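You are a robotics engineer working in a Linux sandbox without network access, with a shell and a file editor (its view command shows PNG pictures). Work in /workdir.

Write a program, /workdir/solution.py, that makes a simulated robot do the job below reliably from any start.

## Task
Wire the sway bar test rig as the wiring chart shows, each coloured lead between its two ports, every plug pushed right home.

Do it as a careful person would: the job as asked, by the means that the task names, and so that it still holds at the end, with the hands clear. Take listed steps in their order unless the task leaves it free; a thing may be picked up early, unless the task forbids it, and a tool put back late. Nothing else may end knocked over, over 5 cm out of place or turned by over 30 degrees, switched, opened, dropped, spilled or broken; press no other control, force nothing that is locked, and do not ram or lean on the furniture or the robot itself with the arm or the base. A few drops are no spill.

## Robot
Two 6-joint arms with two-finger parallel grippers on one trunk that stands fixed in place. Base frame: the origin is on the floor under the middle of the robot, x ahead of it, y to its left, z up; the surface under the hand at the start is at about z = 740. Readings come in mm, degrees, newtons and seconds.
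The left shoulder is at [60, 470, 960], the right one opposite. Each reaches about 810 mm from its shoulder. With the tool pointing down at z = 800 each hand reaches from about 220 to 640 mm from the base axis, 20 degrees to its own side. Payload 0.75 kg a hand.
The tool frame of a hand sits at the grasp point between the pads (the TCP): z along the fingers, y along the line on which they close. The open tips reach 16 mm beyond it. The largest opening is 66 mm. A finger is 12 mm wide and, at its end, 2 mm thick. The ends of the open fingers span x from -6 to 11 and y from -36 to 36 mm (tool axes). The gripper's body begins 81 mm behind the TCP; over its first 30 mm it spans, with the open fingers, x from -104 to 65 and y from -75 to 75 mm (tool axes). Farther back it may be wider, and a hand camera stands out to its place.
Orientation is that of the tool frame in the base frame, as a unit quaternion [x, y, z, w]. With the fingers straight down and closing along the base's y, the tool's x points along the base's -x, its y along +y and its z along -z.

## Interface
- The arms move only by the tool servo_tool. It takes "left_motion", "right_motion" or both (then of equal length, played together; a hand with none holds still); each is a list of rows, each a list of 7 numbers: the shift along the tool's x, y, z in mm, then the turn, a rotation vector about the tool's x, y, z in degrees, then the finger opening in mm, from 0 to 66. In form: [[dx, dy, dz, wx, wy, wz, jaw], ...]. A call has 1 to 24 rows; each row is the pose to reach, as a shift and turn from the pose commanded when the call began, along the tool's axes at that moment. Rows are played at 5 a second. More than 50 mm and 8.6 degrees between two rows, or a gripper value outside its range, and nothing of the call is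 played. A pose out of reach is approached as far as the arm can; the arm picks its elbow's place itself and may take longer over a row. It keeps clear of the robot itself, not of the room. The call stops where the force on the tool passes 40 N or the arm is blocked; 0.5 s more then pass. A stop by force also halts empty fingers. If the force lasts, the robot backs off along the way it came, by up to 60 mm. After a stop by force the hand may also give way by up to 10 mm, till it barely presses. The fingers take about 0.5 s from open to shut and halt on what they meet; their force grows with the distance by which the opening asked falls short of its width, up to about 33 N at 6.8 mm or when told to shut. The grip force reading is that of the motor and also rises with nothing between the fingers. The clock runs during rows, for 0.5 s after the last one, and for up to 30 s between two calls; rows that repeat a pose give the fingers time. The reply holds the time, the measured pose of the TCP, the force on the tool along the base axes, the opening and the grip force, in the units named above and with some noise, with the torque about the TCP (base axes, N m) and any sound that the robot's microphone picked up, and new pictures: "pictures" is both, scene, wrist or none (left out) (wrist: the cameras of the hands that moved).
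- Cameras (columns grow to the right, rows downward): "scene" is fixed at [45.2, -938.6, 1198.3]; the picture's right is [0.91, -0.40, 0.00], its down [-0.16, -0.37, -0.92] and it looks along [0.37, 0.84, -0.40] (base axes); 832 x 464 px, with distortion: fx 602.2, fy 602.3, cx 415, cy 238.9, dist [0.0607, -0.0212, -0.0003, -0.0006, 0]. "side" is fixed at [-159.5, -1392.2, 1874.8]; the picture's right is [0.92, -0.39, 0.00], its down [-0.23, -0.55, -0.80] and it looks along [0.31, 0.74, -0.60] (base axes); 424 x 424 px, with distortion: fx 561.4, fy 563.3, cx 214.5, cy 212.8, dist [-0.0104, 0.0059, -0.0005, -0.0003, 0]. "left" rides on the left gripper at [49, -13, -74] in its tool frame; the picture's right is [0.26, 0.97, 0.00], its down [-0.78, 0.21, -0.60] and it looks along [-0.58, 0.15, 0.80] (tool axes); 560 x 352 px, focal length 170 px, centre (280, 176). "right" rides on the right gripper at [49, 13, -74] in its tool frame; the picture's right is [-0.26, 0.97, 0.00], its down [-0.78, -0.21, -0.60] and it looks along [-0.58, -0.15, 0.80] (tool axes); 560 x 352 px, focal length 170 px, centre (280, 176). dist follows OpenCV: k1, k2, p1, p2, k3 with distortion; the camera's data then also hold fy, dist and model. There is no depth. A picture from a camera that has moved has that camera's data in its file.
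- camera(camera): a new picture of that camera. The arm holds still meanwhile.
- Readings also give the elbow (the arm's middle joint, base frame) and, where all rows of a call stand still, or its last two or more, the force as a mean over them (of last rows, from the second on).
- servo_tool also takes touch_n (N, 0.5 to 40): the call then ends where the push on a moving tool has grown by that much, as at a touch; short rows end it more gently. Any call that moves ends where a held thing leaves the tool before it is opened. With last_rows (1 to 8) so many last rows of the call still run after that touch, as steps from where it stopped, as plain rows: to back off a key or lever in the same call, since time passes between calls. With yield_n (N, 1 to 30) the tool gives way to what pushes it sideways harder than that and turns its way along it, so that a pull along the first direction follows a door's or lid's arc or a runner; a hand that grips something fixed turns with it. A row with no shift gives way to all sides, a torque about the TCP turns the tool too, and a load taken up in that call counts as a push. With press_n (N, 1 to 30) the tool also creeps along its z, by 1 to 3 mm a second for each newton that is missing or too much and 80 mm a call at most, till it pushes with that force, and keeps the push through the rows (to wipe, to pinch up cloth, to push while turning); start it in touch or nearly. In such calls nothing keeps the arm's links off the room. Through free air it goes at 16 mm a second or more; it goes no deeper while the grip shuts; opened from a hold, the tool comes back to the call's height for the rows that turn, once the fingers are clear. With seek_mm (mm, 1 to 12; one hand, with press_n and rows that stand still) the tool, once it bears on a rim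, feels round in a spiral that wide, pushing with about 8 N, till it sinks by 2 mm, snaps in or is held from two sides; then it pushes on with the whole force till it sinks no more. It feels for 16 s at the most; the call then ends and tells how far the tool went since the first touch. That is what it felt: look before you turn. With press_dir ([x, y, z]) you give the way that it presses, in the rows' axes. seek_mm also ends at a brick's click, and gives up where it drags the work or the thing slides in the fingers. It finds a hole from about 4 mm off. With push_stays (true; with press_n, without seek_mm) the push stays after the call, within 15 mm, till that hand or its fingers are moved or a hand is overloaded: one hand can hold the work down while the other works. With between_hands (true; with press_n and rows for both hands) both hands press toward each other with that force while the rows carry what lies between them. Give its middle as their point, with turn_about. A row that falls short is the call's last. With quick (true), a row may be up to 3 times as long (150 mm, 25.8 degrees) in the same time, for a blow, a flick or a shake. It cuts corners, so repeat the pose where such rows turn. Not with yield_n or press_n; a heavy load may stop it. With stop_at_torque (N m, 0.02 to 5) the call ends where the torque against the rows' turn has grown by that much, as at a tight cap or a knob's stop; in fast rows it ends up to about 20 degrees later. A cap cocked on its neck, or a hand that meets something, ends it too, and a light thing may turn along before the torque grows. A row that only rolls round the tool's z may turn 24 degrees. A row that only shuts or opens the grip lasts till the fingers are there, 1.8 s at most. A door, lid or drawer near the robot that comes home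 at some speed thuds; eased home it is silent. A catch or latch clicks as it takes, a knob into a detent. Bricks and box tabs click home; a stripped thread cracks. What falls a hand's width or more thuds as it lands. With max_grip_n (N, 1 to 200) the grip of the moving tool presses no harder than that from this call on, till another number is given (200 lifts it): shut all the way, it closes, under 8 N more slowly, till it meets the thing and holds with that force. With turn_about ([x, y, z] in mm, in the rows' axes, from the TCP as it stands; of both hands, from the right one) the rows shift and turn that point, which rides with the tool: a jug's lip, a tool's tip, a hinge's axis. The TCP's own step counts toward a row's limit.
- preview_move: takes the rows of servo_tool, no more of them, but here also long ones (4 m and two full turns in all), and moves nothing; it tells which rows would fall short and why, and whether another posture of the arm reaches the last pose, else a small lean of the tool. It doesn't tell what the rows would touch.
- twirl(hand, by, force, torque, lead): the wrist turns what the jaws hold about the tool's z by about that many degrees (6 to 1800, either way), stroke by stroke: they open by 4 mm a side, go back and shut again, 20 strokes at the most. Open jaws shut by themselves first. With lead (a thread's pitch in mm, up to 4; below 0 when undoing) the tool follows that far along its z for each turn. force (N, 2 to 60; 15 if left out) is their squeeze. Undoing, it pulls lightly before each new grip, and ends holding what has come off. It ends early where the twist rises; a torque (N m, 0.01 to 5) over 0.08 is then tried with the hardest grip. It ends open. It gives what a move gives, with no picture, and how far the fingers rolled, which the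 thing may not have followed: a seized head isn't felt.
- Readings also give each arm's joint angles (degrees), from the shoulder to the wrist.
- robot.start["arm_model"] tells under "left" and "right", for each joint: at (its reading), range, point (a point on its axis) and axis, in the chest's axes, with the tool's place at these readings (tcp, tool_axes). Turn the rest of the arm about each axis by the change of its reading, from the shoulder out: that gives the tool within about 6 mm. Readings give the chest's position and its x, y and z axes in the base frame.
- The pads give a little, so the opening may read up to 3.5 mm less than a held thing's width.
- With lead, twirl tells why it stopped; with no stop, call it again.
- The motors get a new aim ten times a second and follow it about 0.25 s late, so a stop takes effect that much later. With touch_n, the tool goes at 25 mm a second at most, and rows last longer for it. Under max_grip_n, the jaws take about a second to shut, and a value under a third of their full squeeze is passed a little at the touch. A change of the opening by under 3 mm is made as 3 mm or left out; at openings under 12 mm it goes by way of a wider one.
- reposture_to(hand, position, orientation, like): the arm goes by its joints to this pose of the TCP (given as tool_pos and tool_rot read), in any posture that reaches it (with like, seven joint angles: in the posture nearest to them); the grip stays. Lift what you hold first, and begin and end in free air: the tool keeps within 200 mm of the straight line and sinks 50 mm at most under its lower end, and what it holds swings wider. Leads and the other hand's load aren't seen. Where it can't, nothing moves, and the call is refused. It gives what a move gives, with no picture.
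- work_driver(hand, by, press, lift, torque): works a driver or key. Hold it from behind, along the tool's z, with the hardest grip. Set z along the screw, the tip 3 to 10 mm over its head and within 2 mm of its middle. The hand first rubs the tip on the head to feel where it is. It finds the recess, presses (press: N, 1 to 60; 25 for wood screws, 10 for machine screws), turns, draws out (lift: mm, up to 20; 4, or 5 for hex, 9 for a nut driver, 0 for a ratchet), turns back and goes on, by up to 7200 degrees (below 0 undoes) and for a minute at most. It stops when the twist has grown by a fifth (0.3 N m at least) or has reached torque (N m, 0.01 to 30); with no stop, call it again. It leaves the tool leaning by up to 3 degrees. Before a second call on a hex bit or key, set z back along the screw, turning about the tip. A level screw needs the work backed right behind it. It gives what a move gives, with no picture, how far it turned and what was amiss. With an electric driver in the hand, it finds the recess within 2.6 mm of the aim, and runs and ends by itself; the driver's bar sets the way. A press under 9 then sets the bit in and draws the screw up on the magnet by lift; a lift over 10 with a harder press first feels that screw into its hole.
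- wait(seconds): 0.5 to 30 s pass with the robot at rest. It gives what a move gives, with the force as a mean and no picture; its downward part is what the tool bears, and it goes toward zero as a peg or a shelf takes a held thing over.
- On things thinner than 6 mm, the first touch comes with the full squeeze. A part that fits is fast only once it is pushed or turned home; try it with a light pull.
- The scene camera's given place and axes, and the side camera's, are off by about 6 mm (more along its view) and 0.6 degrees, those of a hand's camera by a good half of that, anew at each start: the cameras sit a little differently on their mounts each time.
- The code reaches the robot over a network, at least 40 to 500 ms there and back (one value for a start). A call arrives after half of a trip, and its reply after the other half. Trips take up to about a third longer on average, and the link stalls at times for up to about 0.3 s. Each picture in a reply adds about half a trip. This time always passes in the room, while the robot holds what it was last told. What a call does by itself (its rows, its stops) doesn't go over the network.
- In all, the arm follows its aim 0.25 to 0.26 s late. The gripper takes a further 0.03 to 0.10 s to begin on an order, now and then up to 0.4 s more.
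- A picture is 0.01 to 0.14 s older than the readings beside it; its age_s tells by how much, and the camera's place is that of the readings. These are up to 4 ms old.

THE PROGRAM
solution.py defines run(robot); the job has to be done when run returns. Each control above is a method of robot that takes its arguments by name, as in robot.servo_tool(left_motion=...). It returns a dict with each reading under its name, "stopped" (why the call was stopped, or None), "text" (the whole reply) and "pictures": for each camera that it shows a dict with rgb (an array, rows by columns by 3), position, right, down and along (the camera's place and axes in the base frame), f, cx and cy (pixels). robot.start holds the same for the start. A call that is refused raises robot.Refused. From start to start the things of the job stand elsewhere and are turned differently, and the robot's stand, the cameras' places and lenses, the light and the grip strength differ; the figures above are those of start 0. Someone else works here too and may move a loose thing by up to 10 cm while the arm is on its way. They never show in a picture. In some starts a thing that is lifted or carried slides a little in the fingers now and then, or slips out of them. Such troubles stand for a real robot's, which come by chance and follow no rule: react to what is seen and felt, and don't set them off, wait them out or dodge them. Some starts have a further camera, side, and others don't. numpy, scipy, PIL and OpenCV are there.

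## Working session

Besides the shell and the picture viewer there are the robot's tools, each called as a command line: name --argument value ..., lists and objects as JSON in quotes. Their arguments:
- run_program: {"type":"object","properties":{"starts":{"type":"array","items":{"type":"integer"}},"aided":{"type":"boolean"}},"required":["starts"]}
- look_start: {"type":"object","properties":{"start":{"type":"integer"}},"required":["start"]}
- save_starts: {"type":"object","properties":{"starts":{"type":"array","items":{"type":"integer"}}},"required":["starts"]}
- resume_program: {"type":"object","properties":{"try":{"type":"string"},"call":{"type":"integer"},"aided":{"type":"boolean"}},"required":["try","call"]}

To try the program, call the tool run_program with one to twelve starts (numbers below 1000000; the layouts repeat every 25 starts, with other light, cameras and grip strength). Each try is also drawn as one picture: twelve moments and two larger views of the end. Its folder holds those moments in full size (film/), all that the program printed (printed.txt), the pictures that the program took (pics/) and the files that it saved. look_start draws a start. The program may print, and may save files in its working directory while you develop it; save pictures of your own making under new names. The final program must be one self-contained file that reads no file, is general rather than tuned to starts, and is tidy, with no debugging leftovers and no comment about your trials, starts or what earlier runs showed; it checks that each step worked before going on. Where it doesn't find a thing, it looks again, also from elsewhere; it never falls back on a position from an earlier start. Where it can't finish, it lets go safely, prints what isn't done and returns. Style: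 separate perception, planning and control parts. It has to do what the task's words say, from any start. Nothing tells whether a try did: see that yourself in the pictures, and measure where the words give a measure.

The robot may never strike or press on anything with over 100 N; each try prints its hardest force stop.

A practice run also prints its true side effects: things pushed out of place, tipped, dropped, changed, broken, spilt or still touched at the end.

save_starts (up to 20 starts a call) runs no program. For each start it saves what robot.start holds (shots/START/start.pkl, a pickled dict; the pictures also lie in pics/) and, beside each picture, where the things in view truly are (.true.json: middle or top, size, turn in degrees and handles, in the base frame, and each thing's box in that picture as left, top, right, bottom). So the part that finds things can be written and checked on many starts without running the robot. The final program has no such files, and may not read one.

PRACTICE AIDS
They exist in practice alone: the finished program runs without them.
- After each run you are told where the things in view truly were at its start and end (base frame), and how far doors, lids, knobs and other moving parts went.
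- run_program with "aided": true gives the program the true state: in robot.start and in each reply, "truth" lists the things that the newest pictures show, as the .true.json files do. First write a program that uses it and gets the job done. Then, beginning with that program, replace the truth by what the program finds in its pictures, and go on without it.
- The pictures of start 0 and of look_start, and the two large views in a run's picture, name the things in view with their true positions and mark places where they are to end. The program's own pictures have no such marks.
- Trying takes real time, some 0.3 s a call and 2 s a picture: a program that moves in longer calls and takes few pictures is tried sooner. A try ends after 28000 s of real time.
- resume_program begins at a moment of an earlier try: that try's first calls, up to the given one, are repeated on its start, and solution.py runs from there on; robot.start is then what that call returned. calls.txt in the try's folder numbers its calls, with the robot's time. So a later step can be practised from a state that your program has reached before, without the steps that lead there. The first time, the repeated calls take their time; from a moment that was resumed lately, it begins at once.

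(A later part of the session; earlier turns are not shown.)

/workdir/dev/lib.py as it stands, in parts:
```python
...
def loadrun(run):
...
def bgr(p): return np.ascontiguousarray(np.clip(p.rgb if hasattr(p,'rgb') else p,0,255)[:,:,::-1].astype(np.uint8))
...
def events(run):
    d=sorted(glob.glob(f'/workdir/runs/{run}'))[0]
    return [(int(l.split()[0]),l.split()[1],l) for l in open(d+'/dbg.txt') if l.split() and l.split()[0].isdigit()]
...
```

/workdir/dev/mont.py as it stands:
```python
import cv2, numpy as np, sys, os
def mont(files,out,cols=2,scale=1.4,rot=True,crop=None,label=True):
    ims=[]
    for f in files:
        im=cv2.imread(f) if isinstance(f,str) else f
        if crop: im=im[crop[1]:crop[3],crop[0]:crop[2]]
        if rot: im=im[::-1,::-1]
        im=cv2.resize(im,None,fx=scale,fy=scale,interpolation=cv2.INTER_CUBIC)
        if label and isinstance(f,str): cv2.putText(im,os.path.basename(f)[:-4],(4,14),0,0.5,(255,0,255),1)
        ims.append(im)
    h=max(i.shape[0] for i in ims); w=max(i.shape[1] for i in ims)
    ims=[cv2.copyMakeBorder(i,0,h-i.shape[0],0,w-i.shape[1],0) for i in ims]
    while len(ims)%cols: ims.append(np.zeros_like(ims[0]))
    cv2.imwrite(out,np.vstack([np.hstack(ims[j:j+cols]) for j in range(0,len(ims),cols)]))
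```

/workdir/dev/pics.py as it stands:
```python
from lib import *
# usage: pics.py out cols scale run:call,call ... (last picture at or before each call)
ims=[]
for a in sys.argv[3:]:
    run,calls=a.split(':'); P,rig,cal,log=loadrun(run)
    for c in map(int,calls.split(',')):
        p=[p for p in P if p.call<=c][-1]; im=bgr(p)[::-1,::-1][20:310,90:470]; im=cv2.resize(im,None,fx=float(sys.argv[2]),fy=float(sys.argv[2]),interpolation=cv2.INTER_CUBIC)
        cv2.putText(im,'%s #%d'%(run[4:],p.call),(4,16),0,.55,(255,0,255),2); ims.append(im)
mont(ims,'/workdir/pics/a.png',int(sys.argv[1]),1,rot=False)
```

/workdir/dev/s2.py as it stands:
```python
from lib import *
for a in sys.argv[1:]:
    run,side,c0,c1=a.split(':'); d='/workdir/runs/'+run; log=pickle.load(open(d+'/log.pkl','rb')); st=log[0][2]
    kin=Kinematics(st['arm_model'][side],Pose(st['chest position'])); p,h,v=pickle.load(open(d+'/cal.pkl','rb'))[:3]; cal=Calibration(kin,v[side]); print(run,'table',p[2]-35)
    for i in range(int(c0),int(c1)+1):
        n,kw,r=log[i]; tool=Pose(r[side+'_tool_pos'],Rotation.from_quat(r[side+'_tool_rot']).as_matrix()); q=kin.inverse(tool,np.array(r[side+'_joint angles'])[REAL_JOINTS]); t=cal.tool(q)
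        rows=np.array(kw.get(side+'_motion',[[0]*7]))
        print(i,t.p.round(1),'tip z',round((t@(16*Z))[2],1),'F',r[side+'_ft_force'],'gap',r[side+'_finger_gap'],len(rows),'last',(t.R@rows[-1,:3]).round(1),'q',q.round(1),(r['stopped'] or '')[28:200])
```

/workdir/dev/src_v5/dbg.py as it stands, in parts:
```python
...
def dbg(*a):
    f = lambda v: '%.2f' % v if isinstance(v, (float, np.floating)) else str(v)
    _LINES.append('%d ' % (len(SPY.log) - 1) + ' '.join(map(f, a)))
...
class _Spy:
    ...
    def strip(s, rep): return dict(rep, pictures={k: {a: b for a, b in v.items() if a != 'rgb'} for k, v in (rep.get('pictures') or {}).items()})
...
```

```bash
cd /workdir; cat > dev/b3.sh <<'E'
#!/bin/bash
# one line per move
python3 - "$@" <<'P'
import sys,re
for run in sys.argv[1:]:
    print('==',run); out=[]; ns=0
    for l in open('/workdir/runs/%s/dbg.txt'%run):
        w=l.split()
        if len(w)<2 or w[1] in('creep','lined','down','rings'): continue
        if w[1]=='MOVE': out.append(' '.join([w[0],w[2][0]]+w[3:]).replace(' None','')); np_=0
        elif w[1]=='PRESS': out.append(re.sub(r'snapped=|home=|seen=|depth=|rue|alse|(?<=\.\d)\d+','',l.strip())); np_=0
        elif w[1]=='survey': out.append(l.strip().replace("'","").replace('.0','')[:110])
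        elif not out: continue
        elif w[1]=='plug': m=re.search(r'\] (\S+) moved \[(.*?)\] (\S+) grip \[\s*(\S+).*?\] (\d+) (\S+)(.*)',l); out[-1]+=' h%.0f mv%s t%s al%s c%s%s'%(float(m[1]),m[2].split()[0],m[3],m[4],m[6],m[7].rstrip())
        elif w[1]=='gap': out[-1]+=' g'+w[2][:-1]
        elif w[1]=='touch': out[-1]+=' T'
        elif w[1]=='push': out[-1]=re.sub(r' p\S*$','',out[-1])+' p%s:%s%s'%(w[2],','.join('%.0f'%float(x) for x in re.search(r'\[(.*?)\]',l)[1].split()),'S'*('SNAP' in l))
        elif w[1]=='seated': out[-1]+=' s%s:%.0f'%(w[2],float(w[4]))+'?'*(float(w[5])<.7 or float(w[6])<150)
        elif w[1]=='STOP': out[-1]+=' STOP'+''.join(re.findall(r'\d+ N',l)[:1])
        else: out[-1]+=' '+' '.join(w[1:])[:60]
    print('\n'.join(o[:260] for o in out))
P
E
chmod +x dev/b3.sh; dev/b3.sh 029_start132
```

```text
== 029_start132
68 survey [(red, [498, 126], -3, 0.96), (red, [496, 71], -3, 0.95), (yellow, [500, 280], 5, 0.94), (yellow, [5
70 l yellow [505.5 224. ] LAYOUT left 0.07 h4 mv-1.2 t0.94 al-4. c0.00 g12.9 spot [351.5 334. 752.5] 0.00
92 l red [495.8 70.5] 2 0.37 h-3 mv-0.6 t0.95 al-4. c0.00 g12.9 T p16:18,-1,-1S s2:14
124 l red [498.8 126.6] 0 0.03 h-5 mv-0.9 t0.95 al-4. c0.00 g12.9 T p16:18,0,-1S s0:15
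174 survey [(blue, [467, -397], 15, 0.98), (black, [450, -169], 2, 0.98), (blue, [482, -451], 14, 0.97), (blac
176 r black [ 438.9 -224.4] LAYOUT right 0.24 h-21 mv-1.4 t0.88 al-4. c0.05 g12.9 spot [ 351.5 -264.4 748.5] 0.00
196 r white [463.9 -98.2] 8 0.89 h13 mv-1. t0.95 al-4. c0.00 g12.9 T p12:16,-0,0S s8:14
224 r white [457.3 -36.4] 3 0.62 h39 mv-0.9 t0.95 al-4. c0.00 g12.9 T p8:-0,-9,-10 T p16:18,-0,-4S s3:14
270 r black [ 425.5 -189.3] 4 1.86 h0 mv-1.5 t0.90 al5. c0.64 g12.9 T p12:15,-0,-0 s4:13?
304 PRESS 4 Seat(F, F, T, None) g12.9 p12:14,-0,-1S s4:15?
322 r black [ 382. -272.6] 7 0.23 h-68 mv-1.7 t0.80 al-4. c0.00 g12.9 T p12:16,-0,-0S s7:16
352 l yellow [378.5 277.8] 1 2.08 h-17 mv-1.1 t0.97 al-4. c0.00 g12.9 T p14:17,-0,-1S s1:13
383 l yellow [400. 284.3] LAYOUT right 2.58 h89 mv0.4 t0.95 al-4. c0.00 g12.9 spot [351.5 -30. 748.5] -45.00
405 r yellow [350.1 2.7] 6 0.75 h-64 mv-5.5 t0.61 al-10. c0.34 g13.3 T p5:6,-5,-4 STOP40 N p10:27,-10,7 TROUBLE the plug did not go in [26.1 -9.4 7.3] p-6:18,11,16 s6:20? RING SHOWS 6
436 PRESS 6 Seat(F, F, T, None) g0.0 SETBACK there is no plug in the socket s6:9? s6:27? s6:28?
466 survey [(green, [487, -277], 18, 0.89), (green, [505, -330], 17, 0.88), (blue, [467, -397], 14, 0.88), (bl s6:22?
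469 r yellow [ 522.5 -136.4] LAYOUT right 3.95 SETBACK the yellow plug does not show from close by s6:22?
478 r yellow [ 522.1 -136.9] DRAW 5.08 no clear cord s6:21?
482 r yellow [ 521.9 -136.5] LAYOUT right 5.46 h-123 mv0. t0.70 al5. c1.87 LOOSE g17.3 spot [ 371.5 -116.5 748.5] -45.00 s8:18 s7:16 s4:14? s3:12 s1:15
517 r yellow [ 416.8 -127.4] LAYOUT right 3.58 SETBACK the yellow plug does not show from close by
528 r yellow [ 417. -127.] LAYOUT right 5.28 h-114 mv1.9 t0.87 al-10. c1.21 g18.7 spot [ 361.5 -117. 748.5] -45.00 s8:18 s7:16 s4:15? s3:12 s1:14
560 l yellow [ 359.6 -103. ] LAYOUT left 3.34 h-122 mv-0. t0.80 al-4. c0.63 LOOSE g12.9 spot [321.5 57. 748.5] -25.00
583 r yellow [312. 41.9] 6 0.60 h-90 mv-1.5 t0.87 al-10. c0.30 g12.9 T p16:19,0,-0S STOP40 N p18:19,0,-1S s6:16
619 r green [ 506.2 -329.3] 10 0.41 h18 mv-2. t0.96 al-4. c0.00 g12.9 T p14:15,-0,-1S s10:15
648 r green [ 487.7 -276.6] 5 0.02 h16 mv-1.3 t0.96 al-4. c0.00 g12.9 T p24:22,-0,-3 TROUBLE the plug did not go in [22. 0.1 -2.3] p-6:21,-0,-2 s5:12
687 PRESS 5 Seat(F, F, T, 11.6) g12.9 p24:22,-0,-3 s5:11
708 PRESS 5 Seat(F, F, T, 11.3) g12.9 p-12:-16,27,4 SETBACK the plug would not go home spot [ 411.5 -131.1 748.5] 45.00
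744 r green [ 410.1 -134.8] 5 0.05 h45 mv-0.3 t0.95 al-4. c0.00 g12.9 T p8:-0,-3,-11 T p24:20,-0,-5 TROUBLE the plug did not go in [20. 0.2 -5.1] p-6:19,0,-4 s5:11
798 PRESS 5 Seat(F, F, T, 11.2) g12.9 p24:20,0,-2 s5:12
819 PRESS 5 Seat(F, F, T, 11.5) g12.9 p-12:-14,29,6 SETBACK the plug would not go home spot [ 411.5 -117.7 748.5] 45.00
854 r green [ 409.9 -121.5] 5 0.06 h45 mv-0.3 t0.94 al-4. c0.00 g12.9 T p8:1,-2,-7 T p24:21,-0,-5 TROUBLE the plug did not go in [20.4 0.1 -4.6] p-6:19,0,-4 s5:11
904 PRESS 5 Seat(F, F, T, 11.2) g12.9 p24:21,0,-3 s5:13
925 PRESS 5 Seat(F, F, T, 12.9) g12.9 p-12:-16,29,6 SETBACK the plug would not go home spot [ 411.5 -115.4 748.5] 45.00
960 r green [ 409.6 -119. ] 5 0.05 h44 mv-0.7 t0.95 al-4. c0.00 g12.9 T p8:0,-3,-8 T p24:21,-0,-5 TROUBLE the plug did not go in [20.3 0.3 -4.8] p-6:19,0,-4 s5:11
1012 r blue [ 467.2 -396.9] 9 0.74 h15 mv-0.4 t0.97 al-4. c0.00 g12.9 T p14:17,-0,-1S s9:15
1043 r blue [ 484.8 -452.1] 11 0.04 h-17 mv-1.5 t0.95 al-4. c0.05 g12.9 T p12:15,-0,-1S s11:15
1071 PRESS 1 Seat(T, F, T, 14.3) g12.9 p14:17,0,-1 s1:16
1088 PRESS 6 Seat(T, F, T, 15.5) g12.9 p14:17,-0,-1 s6:16 s11:15 s10:15 s9:15 s8:19 s7:16 s6:16 s5:11 s4:15? s3:12 s2:14 s1:16 s0:15
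```

```bash
cd /workdir/dev; python3 pics.py 4 1.15 029_start132:405,407,436,469,583,619,687,708,798,1120,1118,1116
```

```text
(no output)
```

View /workdir/pics/a.png

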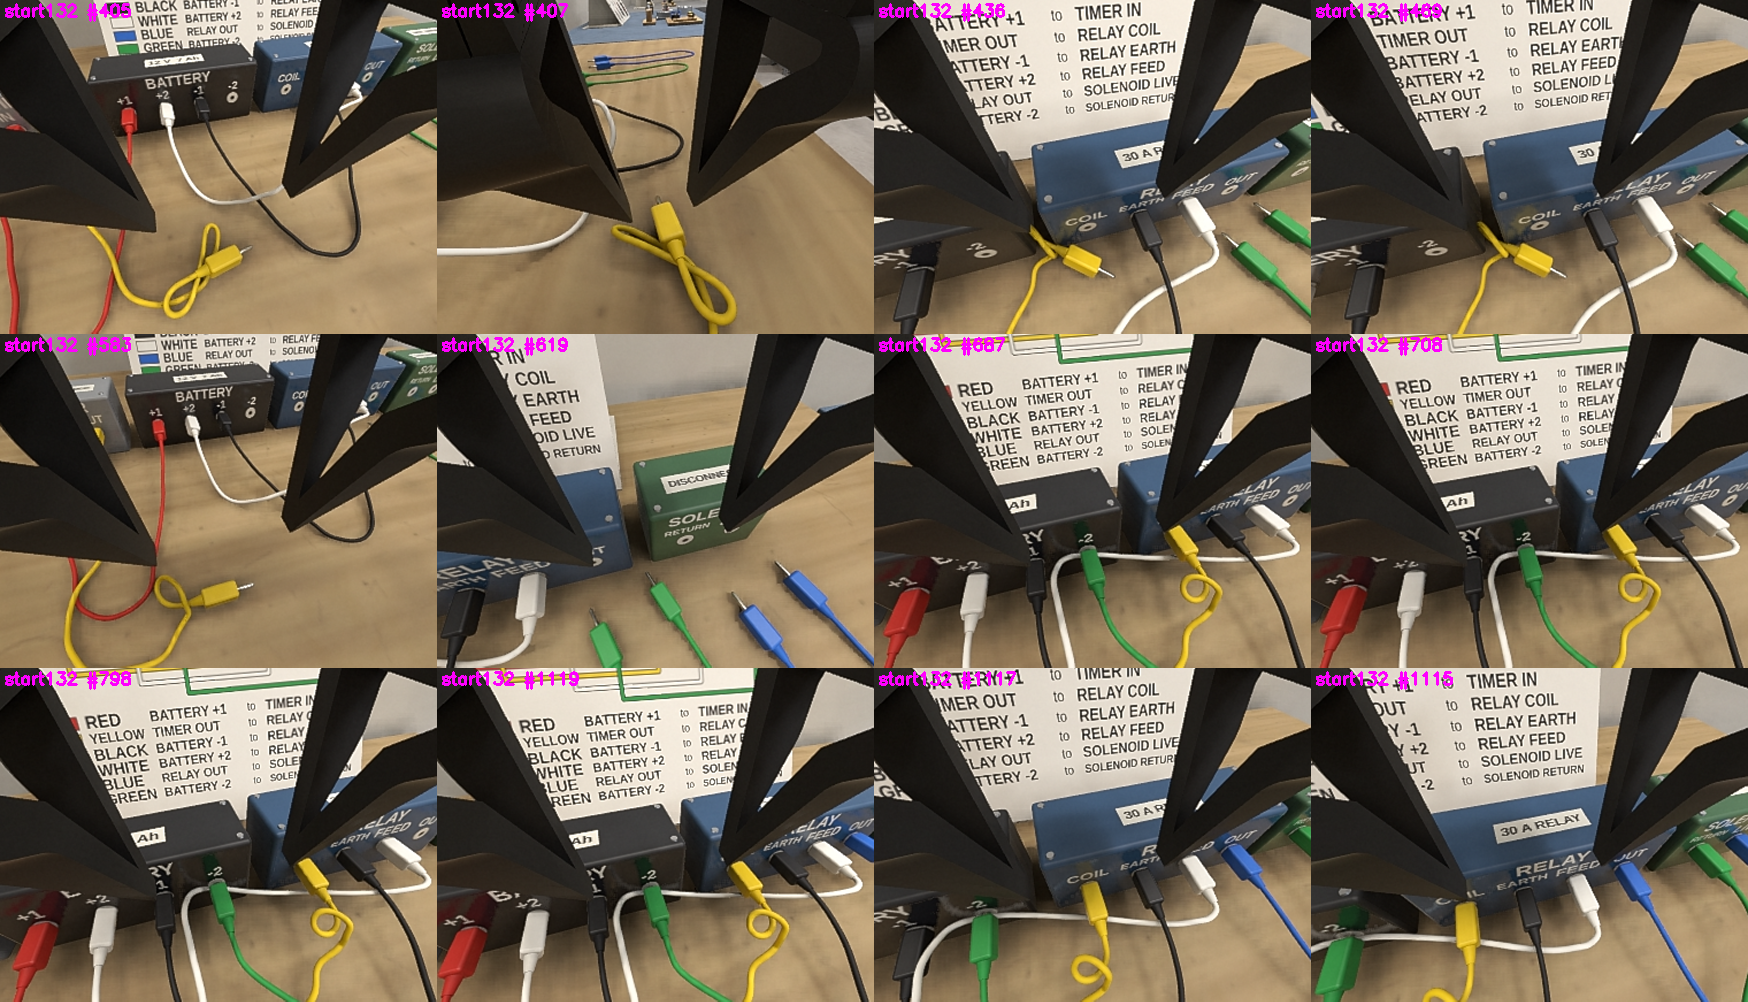

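```bash
cd /workdir; for r in 125 127 128 129 130 131 133 134 135 136 151; do dev/b3.sh 029_start$r | grep -E "^==|^[0-9]+ [lr] yellow|SETBACK" | sed -E 's/ al-4. c0.0.//; s/ g1[23]\..//; s/ 7[45][0-9]\.?[0-9]? ?\]/]/' | cut -c1-170; done; cd dev; python3 - <<'E'
from lib import *
ims=[]
for d in sorted(glob.glob('/workdir/runs/029_*')):
    run=d.split('/')[-1]; ev=events(run); P,rig,cal,log=loadrun(run)
    c=[c for c,k,l in ev if k=='MOVE' and 'right yellow' in l][0]
    p=[p for p in P if p.call<=c][-1]; im=bgr(p)[::-1,::-1][100:352,80:480].copy(); cv2.putText(im,'%s #%d'%(run[9:],p.call),(4,16),0,.55,(255,0,255),2); ims.append(im)
mont(ims,'/workdir/pics/a.png',4,1,rot=False)
E
```

```text
== 029_start125
70 l yellow [454.7 196.7] LAYOUT left 0.07 h6 mv-2.4 t0.94 spot [350.9 286.7] 0.00
269 l yellow [392. 245.] 1 1.92 h4 mv-1.8 t0.94 T p16:20,-0,-2S s1:14
312 l yellow [406. 264.8] LAYOUT right 2.60 h83 mv-1.7 t0.95 spot [340.9 -30.] -45.00
334 r yellow [361.2 -40.9] 6 0.15 h9 mv-0.5 t0.93 T p8:2,-1,-6 T p14:18,0,-6S s6:15
== 029_start127
70 l yellow [464.5 172.5] LAYOUT left 0.06 h29 mv-1.2 t0.94 spot [340.3 242.5] 0.00
90 l yellow [412.6 211.9] LAYOUT left 0.11 h21 mv-1. t0.94 spot [370.3 330.] -0.00
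554 l yellow [365.7 327.2] 1 2.23 SETBACK the yellow plug does not show from close by
583 l yellow [365.7 326.8] DRAW 5.24 cord [271.5 273.] [-105.6 -80.8 -0. ] cord aside 0.00 0.98 g2.4 STOP SETBACK a move was refused (it found no way there; nothing m STO
624 l yellow [352.4 298. ] 1 0.09 h14 mv-1.8 t0.92 T p12:16,-1,-1S s1:15
750 l yellow [371.8 283.6] LAYOUT right 2.59 h93 mv-0.6 t0.95 spot [330.3 -30.] -45.00
773 r yellow [340.1 22.9] 6 0.86 h-27 mv-0.6 t0.71 al5. c0.73 T p8:1,-1,-8 T p10:14,-0,-4 s6:11
== 029_start128
307 l yellow [502. 289.5] 1 1.96 h-17 mv-1.3 t0.94 T p12:16,-0,0S s1:15
339 l yellow [485.8 237.9] DRAW 4.08 cord [453.6 215.2] [-49.9 -35.1 -0. ] cord aside 0.00 0.99 g2.3 s0:16 s2:14
360 l yellow [454.7 191.4] DRAW 4.22 cord [378.5 132.3] [-113.7 -41.3 -0. ] cord aside 0.00 0.98 g3.0 s0:16 s1:14 s2:24? RING SHOWS 2
381 PRESS 2 Seat(F, F, T, None) g0.0 SETBACK there is no plug in the socket
414 l yellow [435.8 109.4] LAYOUT right 2.63 h5 mv-1.4 t0.94 spot [328.9 -30.] -45.00
436 r yellow [335.7 -30.3] 6 0.09 h-58 mv-0.2 t0.94 T p14:18,-0,-1S s6:15
== 029_start129
70 l yellow [416.6 176.9] LAYOUT left 0.06 h5 mv-1.2 t0.94 spot [349.5 296.9] 0.00
276 l yellow [403.3 231.4] 1 1.99 h1 mv-1.1 t0.94 T p14:16,0,-1S s1:14
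310 l yellow [384.7 283.4] LAYOUT right 2.58 h93 mv-0.3 t0.95 spot [339.5 -30.] -45.00
333 r yellow [336.4 16.3] 6 0.87 SETBACK the yellow plug does not show from close by
340 r yellow [336.4 16.5] 6 2.65 h-71 mv0. t0.61 al-10. c1.37 SETBACK the fingers came down on something s8:11 s7:19 s4:15? s3:14 s1:15
361 l yellow [338.7 17.9] DRAW 5.67 cord [332.6 69.7] [32.6 72. -0. ] cord aside 0.00 0.95 g2.4 s1:13 s3:13? s4:15 s7:19 s8:13
392 l yellow [350.3 93.1] LAYOUT right 3.51 SETBACK the yellow plug does not show from close by
401 l yellow [350.8 92.4] LAYOUT right 5.07 h-44 mv0. t0.63 al2. c1.33 g18.0 spot [339.5 -40.] -45.00 s0:14 s1:15 s2:14
427 l yellow [349.2 3. ] DRAW 5.72 cord [352.5 66.5] [14.1 89.9 -0. ] cord aside -1.00 0.97 g2.0 s1:14 s3:14? s4:16 s7:19 s8:13
458 l yellow [357.2 85. ] LAYOUT right 4.94 h-34 mv0. t0.67 al2. c1.29 spot [339.5 -20.] -45.00 s0:15 s1:15 s2:14
485 r yellow [337.2 13.9] 6 3.90 h-76 mv0. t0.60 al-4. c2.10 T p14:17,-0,-4S s6:12 s8:11 s7:19 s4:15? s3:13 s1:15
== 029_start130
70 l yellow [395.4 160.8] LAYOUT left 0.08 h30 mv-0.8 t0.95 spot [341.9 280.8] 0.00
284 r black [ 426.9 -197.2] 7 0.38 SETBACK the black plug does not show from close by
332 l yellow [404.8 246. ] 1 0.05 h66 mv-0.8 t0.95 T p14:17,0,-0S s1:15
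384 l yellow [366.9 241.8] LAYOUT right 2.57 h104 mv-0.4 t0.95 spot [351.9 -30.] -45.00
408 r yellow [353.9 10.8] 6 0.77 h-46 mv-5.4 t0.66 al-10. c0.65 g18.2 SETBACK the yellow plug was not gripped well
420 r yellow [355.5 15. ] 6 2.60 h-57 mv-1.8 t0.68 al-4. c1.88 g18.5 SETBACK the plug is not held so that it can go in spot [311.9 -6.6] -45.00 s8:13 s7:16 s4:15? s3:14 s
453 r yellow [332.2 18.6] 6 1.31 h-178 mv-2.9 t0.62 al-1. c1.00 SETBACK the fingers came down on something
764 l yellow [345.2 14. ] DRAW 5.78 no clear cord
769 r yellow [341.1 12.2] LAYOUT right 6.80 h-30 mv1. t0.69 al-22. c2.68 LOOSE g6.3 spot [351.9 -97.8] -45.00 s8:13 s7:16 s4:15? s3:14 s1:15
801 r yellow [372.9 -37.2] 6 0.63 h-42 mv-2.5 t0.72 al2. c0.31 T p14:16,0,-2S s6:12 s11:15 s10:15 s9:15 s8:13 s7:16 s6:12 s5:15 s4:14? s3:14 s2:14 s1:15 s0:15
== 029_start131
74 l yellow [450.7 211.7] LAYOUT left 0.05 h-23 mv-1.1 t0.95 spot [382.9 291.7] 0.00
95 l yellow [428.5 160.6] LAYOUT left 0.06 h-21 mv-1.4 t0.95 spot [342.9 230.6] 0.00
394 l yellow [347.1 230. ] 1 1.87 h6 mv-1.4 t0.94 T p14:18,0,-1S s1:14
428 l yellow [375.1 303.7] LAYOUT right 2.54 h55 mv-0.5 t0.95 spot [342.9 -20.] -45.00
452 r yellow [343.5 -11.8] 6 0.60 h-65 mv-0.4 t0.74 al-1. c0.09 T p14:16,0,-2S s6:15
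== 029_start133
70 l yellow [494.2 204.7] LAYOUT left 0.06 h20 mv-1.2 t0.94 spot [361.2 294.7] 0.00
289 l yellow [442.1 238.3] 1 1.82 h38 mv-0.9 t0.94 T p14:17,0,-1S s1:13
320 l yellow [412.5 272.1] LAYOUT right 2.58 h75 mv0.4 t0.94 spot [341.2 -30.] -45.00
343 r yellow [357.9 13.9] 6 0.51 h-19 mv-0.9 t0.83 al-4. c0.12 g18.2 T p14:18,-1,-3S s6:13
== 029_start134
70 l yellow [426.4 166.8] LAYOUT left 0.12 h-3 mv-0.8 t0.92 spot [355.1 286.8] 0.00
90 l yellow [403. 199.3] LAYOUT left 0.13 h-17 mv-1.1 t0.93 spot [405.1 240.] 0.00 s2:22?
322 l yellow [405.1 237.7] 1 1.98 h-2 mv-0.7 t0.92 T p14:15,1,-1S s1:13
352 l yellow [390.3 271. ] LAYOUT right 2.65 h84 mv2.1 t0.94 spot [335.1 -30.] -45.00
375 l yellow [386.7 19.9] LAYOUT right 2.79 h-97 mv1. t0.95 spot [325.1 -40.] -45.00
454 l yellow [398.9 13.1] LAYOUT right 3.43 h-84 mv-1.1 t0.67 al2. c0.80 g18.4 SETBACK the yellow plug was not gripped well
468 l yellow [393.7 18.1] LAYOUT right 4.60 h-84 mv0.8 t0.71 al-7. c1.34 spot [335.1 -30.] -45.00 s1:14 s3:13? s4:15 s7:17 s8:14
509 l yellow [391.2 20.5] LAYOUT right 5.19 h-73 mv2.7 t0.71 al-10. c1.63 spot [325.1 -40.] -45.00 s1:14 s3:11? s4:15 s7:17 s8:14
627 r yellow [375.2 17.5] 6 1.04 h-29 mv-0. t0.81 al2. c0.62 T p14:13,-1,-2S s6:13
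== 029_start135
70 l yellow [423.2 206.2] LAYOUT left 0.06 h-26 mv-0.9 t0.94 spot [350.1 196.2] 0.00
292 l yellow [358. 161.2] 1 1.68 h-42 mv0.1 t0.92 al-1. c0.14 T p16:19,-1,-2S s1:14
323 l yellow [450.1 257.6] LAYOUT right 2.54 h-8 mv-1.3 t0.94 spot [340.1 -20.] -45.00
344 r yellow [335.7 -17.9] 6 0.11 h-96 mv-1. t0.94 T p18:19,-0,-3S s6:14
== 029_start136
70 l yellow [432.9 129.9] LAYOUT left 0.09 h-1 mv-1.3 t0.92 spot [352.6 199.9] 0.00
90 l yellow [431.6 74. ] LAYOUT left 1.25 h-1 mv-1.3 t0.89 al-10. c1.14 spot [352.6 134.] 0.00
326 l yellow [357. 213.8] 1 2.49 h29 mv-0.2 t0.91 al-4. c0.10 T p12:16,-0,-1S s1:14
358 l yellow [378.9 235.7] LAYOUT right 2.57 h95 mv0.5 t0.94 spot [342.6 -40.] -45.00
382 r yellow [350.3 0.2] 6 1.29 SETBACK the yellow plug does not show from close by
389 r yellow [349.7 0.3] 6 2.89 h12 mv0. t0.68 al2. c1.76 T p10:5,-0,-4 T p10:5,-0,-6 T p14:11,-0,-2S s11:21? s6:12 s11:25? s8:13 s11:22? s7:17 s4:16? s3:14 s1:15 s11:27?
== 029_start151
317 l yellow [526.9 289.8] 1 1.94 h-0 mv-2.1 t0.93 T p12:14,-0,0S s1:15
348 l yellow [496.4 232.2] LAYOUT left 3.09 h32 mv-1. t0.98 al-4. c0.51 LOOSE spot [338. 362.2] 45.00
368 l yellow [337. 366.6] LAYOUT right 2.61 h92 mv-1.4 t0.94 spot [338. -30.] -45.00
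392 r yellow [357.6 10.6] 6 0.29 h-14 mv-0.1 t0.92 al-4. c0.11 T p14:17,-0,-4S s6:15
```

View /workdir/pics/a.png

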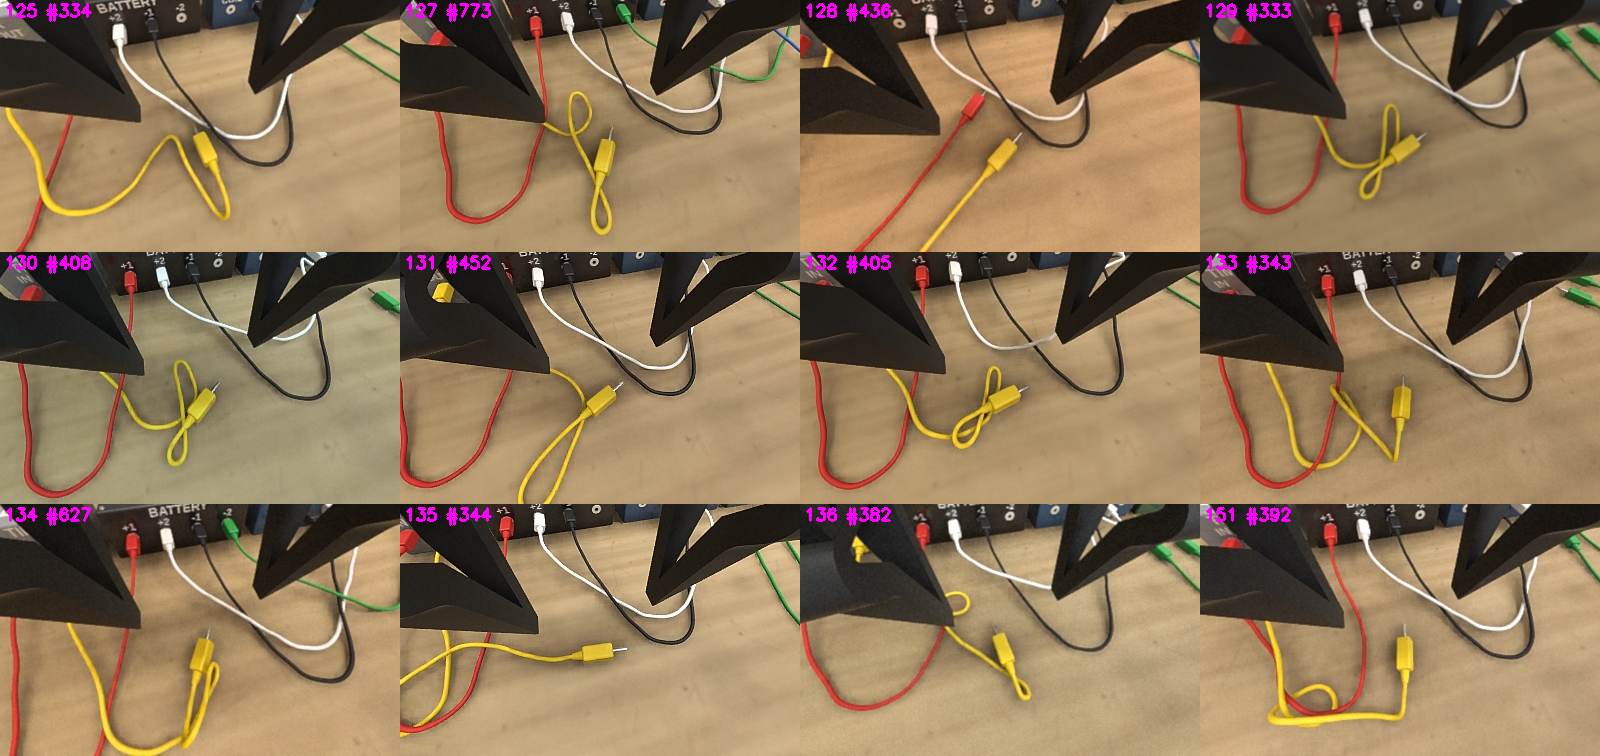

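```bash
cd /workdir; awk '$1>=583 && $1<=626' runs/029_start127/dbg.txt | cut -c1-250; cd dev; python3 s2.py 029_start127:left:590:604 | cut -c1-230; ./b3.sh 029_start127 | sed -E 's/ al-4. c0.0.//; s/ g1[23]\..//' | cut -c1-150 | grep -v yellow
```

```text
583 MOVE left yellow [365.7 326.8] None DRAW 5.24
585   cord [271.5 273.  755.1] [-105.6  -80.8   -0. ]
587   cord aside 0.00 0.98
591   down err [ 0.3 -1.9 -2.4] 2.28
592   gap 2.40
593 STOP None ["left hand out of reach, approached as far as the arm canrow 7 (row 7: the arm would meet the robot's body; short by 10.0 mm and 0.0 degrees)"]
593 SETBACK a move was refused (it found no way there; nothing moved)
594 STOP None ["left hand out of reach, approached as far as the arm canrow 1 (row 1: the arm would meet the robot's body; short by 17.0 mm and 0.0 degrees)"]
595 STOP None ["left hand out of reach, approached as far as the arm canrow 1 (row 1: the arm would meet the robot's body; short by 29.0 mm and 1.0 degrees)"]
596 SETBACK the arm was stopped on its way
598   seated 0 red 15.32 0.93 242.44
600   seated 2 red 13.34 0.88 151.79
621 survey [('blue', [474.0, -468.0], -3, 0.97), ('blue', [476.0, -412.0], -2, 0.97), ('yellow', [351.0, 298.0], 13, 0.76)]
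624 MOVE left yellow [352.4 298. ] 1 None 0.09
626   plug [350.7 297.4 746.5] 13.74 moved [-1.8 -0.2] 0.92 grip [-4.   1.4] 26 0.00 
029_start127 table 739.4917315860381
590 [272.6 270.2 759.5] tip z 743.7 F [-1.1, 1.1, 2.1] gap 19.7 1 last [ 0.6  0.8 -7.9] q [ 48.7  17.7 135.9 -19.6  27.7 104.8] 
591 [272.1 271.  757.4] tip z 741.7 F [-3.9, 2.9, 11.0] gap 20.0 1 last [-1.1  1.3 -3. ] q [ 48.7  18.2 135.8 -19.6  27.8 105. ] 
592 [271.1 272.4 756.9] tip z 741.1 F [-7.5, 6.3, 16.3] gap 2.4 3 last [0. 0. 0.] q [ 48.6  18.3 135.8 -19.   28.1 104.2] 
593 [223.  234.4 775.9] tip z 760.2 F [-1.0, 3.0, 0.9] gap 2.4 12 last [-108.6  -79.8   17.6] q [ 61.1  14.9 134.9 -15.7  33.9 113.2] 
594 [223.2 234.1 776. ] tip z 760.3 F [-1.0, 2.2, -0.4] gap 2.4 4 last [-50.5 -37.8  21.7] q [ 61.1  14.9 134.9 -15.6  33.9 113.2] 
595 [243.4 225.4 781.3] tip z 765.6 F [17.5, -9.7, -1.3] gap 62.9 13 last [ 65.  -10.2 119.7] q [ 58.5  15.  132.9 -16.5  33.1 114.4] 
596 [244.6 225.9 781. ] tip z 765.3 F [3.5, -1.0, 1.9] gap 65.3 1 last [0. 0. 0.] q [ 58.3  15.  132.9 -16.5  32.9 114.3] 
597 [519.9 202.8 843.1] tip z 827.1 F [-5.0, 2.7, -0.1] gap 65.9 12 last [ 198.3 -210.3   26.9] q [28.9 43.2 64.4  2.4 74.9 28.2] 
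598 [520.  202.7 843.2] tip z 827.2 F [-4.9, 2.5, 0.1] gap 65.9 1 last [0. 0. 0.] q [28.9 43.3 64.4  2.4 75.  28.2] 
599 [496.8  69.4 840.2] tip z 824.5 F [-6.6, 6.2, -0.6] gap 65.9 6 last [ -21.  -125.7  -10.4] q [43.7 53.1 46.6 -4.8 76.  43.6] 
600 [496.9  69.4 840.2] tip z 824.5 F [-5.3, 5.1, -0.6] gap 65.9 1 last [0. 0. 0.] q [43.7 53.1 46.5 -4.8 76.  43.7] 
601 [385.7 321.6 861.8] tip z 845.8 F [3.0, -1.7, -1.8] gap 65.9 11 last [-113.5  243.4   41.5] q [ 23.6  11.2 115.4   1.8  55.4  23. ] 
602 [385.2 321.7 861.7] tip z 845.7 F [4.1, -1.0, -1.6] gap 65.9 1 last [0. 0. 0.] q [ 23.5  11.2 115.5   1.9  55.5  22.9] 
603 [477.2 322.6 858.4] tip z 842.4 F [-4.7, 1.4, -0.2] gap 65.9 5 last [92.1 -1.  -5.2] q [18.4 25.3 93.5  2.  63.9 17.8] 
604 [477.4 322.5 858.3] tip z 842.4 F [-4.4, 2.5, 0.0] gap 65.9 1 last [0. 0. 0.] q [18.4 25.4 93.4  2.  64.  17.8] 
== 029_start127
68 survey [(red, [449, 65], 16, 0.94), (red, [443, 117], 15, 0.92), (green, [506, -267], 10, 0.91), (green, [5
111 l red [445.1 117.4] 0 0.66 h15 mv-1.1 t0.95 T p12:16,-1,-1S s0:15
143 l red [451.2 60.7] 2 0.03 h20 mv-0.3 t0.94 T p12:16,-0,-1S s2:13
174 r green [ 506.3 -267.4] LAYOUT right 0.02 h11 mv-1.5 t0.95 spot [ 380.3 -267.4 747.5] 0.00
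194 r green [ 407.8 -225.6] LAYOUT right 0.02 h32 mv-0.2 t0.97 spot [ 380.3 -315.6 747.5] 0.00
216 r green [ 444.1 -245.4] LAYOUT right 0.02 h29 mv-0.3 t0.95 spot [ 340.3 -235.4 747.5] 0.00
236 r white [433.6 -26.8] 8 1.23 h4 mv-0.6 t0.95 T p14:17,-0,-0S s8:15
266 l white [496.3 62.2] DRAW 4.16 cord [389.4 14.5 755.1] [ -21.8 -143.4 -0. ] cord aside 0.00 0.97 g2.2 s8:14 s2:14 s0:15
310 survey [(blue, [476, -412], -2, 0.97), (blue, [475, -468], -3, 0.94), (green, [513, -323], 10, 0.91), (whi
312 r white [424.8 -20.8] 3 0.65 h66 mv-0.5 t0.94 T p14:18,-0,-1S s3:14
348 r black [ 442.6 -160.4] 7 0.86 h-36 mv-0.1 t0.90 T p8:0,4,-4 T p20:21,-0,-5S s7:16
395 r green [ 397.1 -144.7] DRAW 4.70 cord [ 360.8 -194.4 755.1] [-40.3 -74.8 -0. ] cord aside 1.00 0.95 g1.9 s8:14 s7:17 s3:13
418 r black [ 521. -170.1] LAYOUT right 3.36 h-48 mv-1. t0.84 al-7. c0.60 LOOSE spot [ 370.3 -270.1 747.5] -25.00
440 r black [ 371.8 -284.6] 4 0.44 h-64 mv-0.2 t0.91 T p14:19,-0,-3S s4:15?
475 r green [ 513.7 -322.5] 10 0.92 h11 mv-1.1 t0.95 T p14:18,-0,-1S s10:15
510 r green [ 376.7 -197.2] 5 0.03 h52 mv-0.6 t0.95 T p8:1,-2,-9 T p12:17,-0,-3S s5:14
662 r blue [ 476. -411.5] 9 0.82 h-2 mv-0.4 t0.95 T p12:16,-0,-0S s9:15
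692 r blue [ 475.5 -468.7] 11 0.03 h-24 mv-0.6 t0.95 T p12:16,-0,0S s11:15
822 PRESS 6 Seat(F, F, T, 11.0) p14:16,-0,-1S s6:14
838 PRESS 0 Seat(T, F, T, 15.3) p14:17,-1,-1 s0:15
855 PRESS 2 Seat(T, F, T, 13.3) p14:16,-0,-1 s2:14 s0:15 s1:15 s2:14 s3:9? s4:15? s5:15 s6:13 s7:16 s8:14 s9:15 s10:16 s11:15
```

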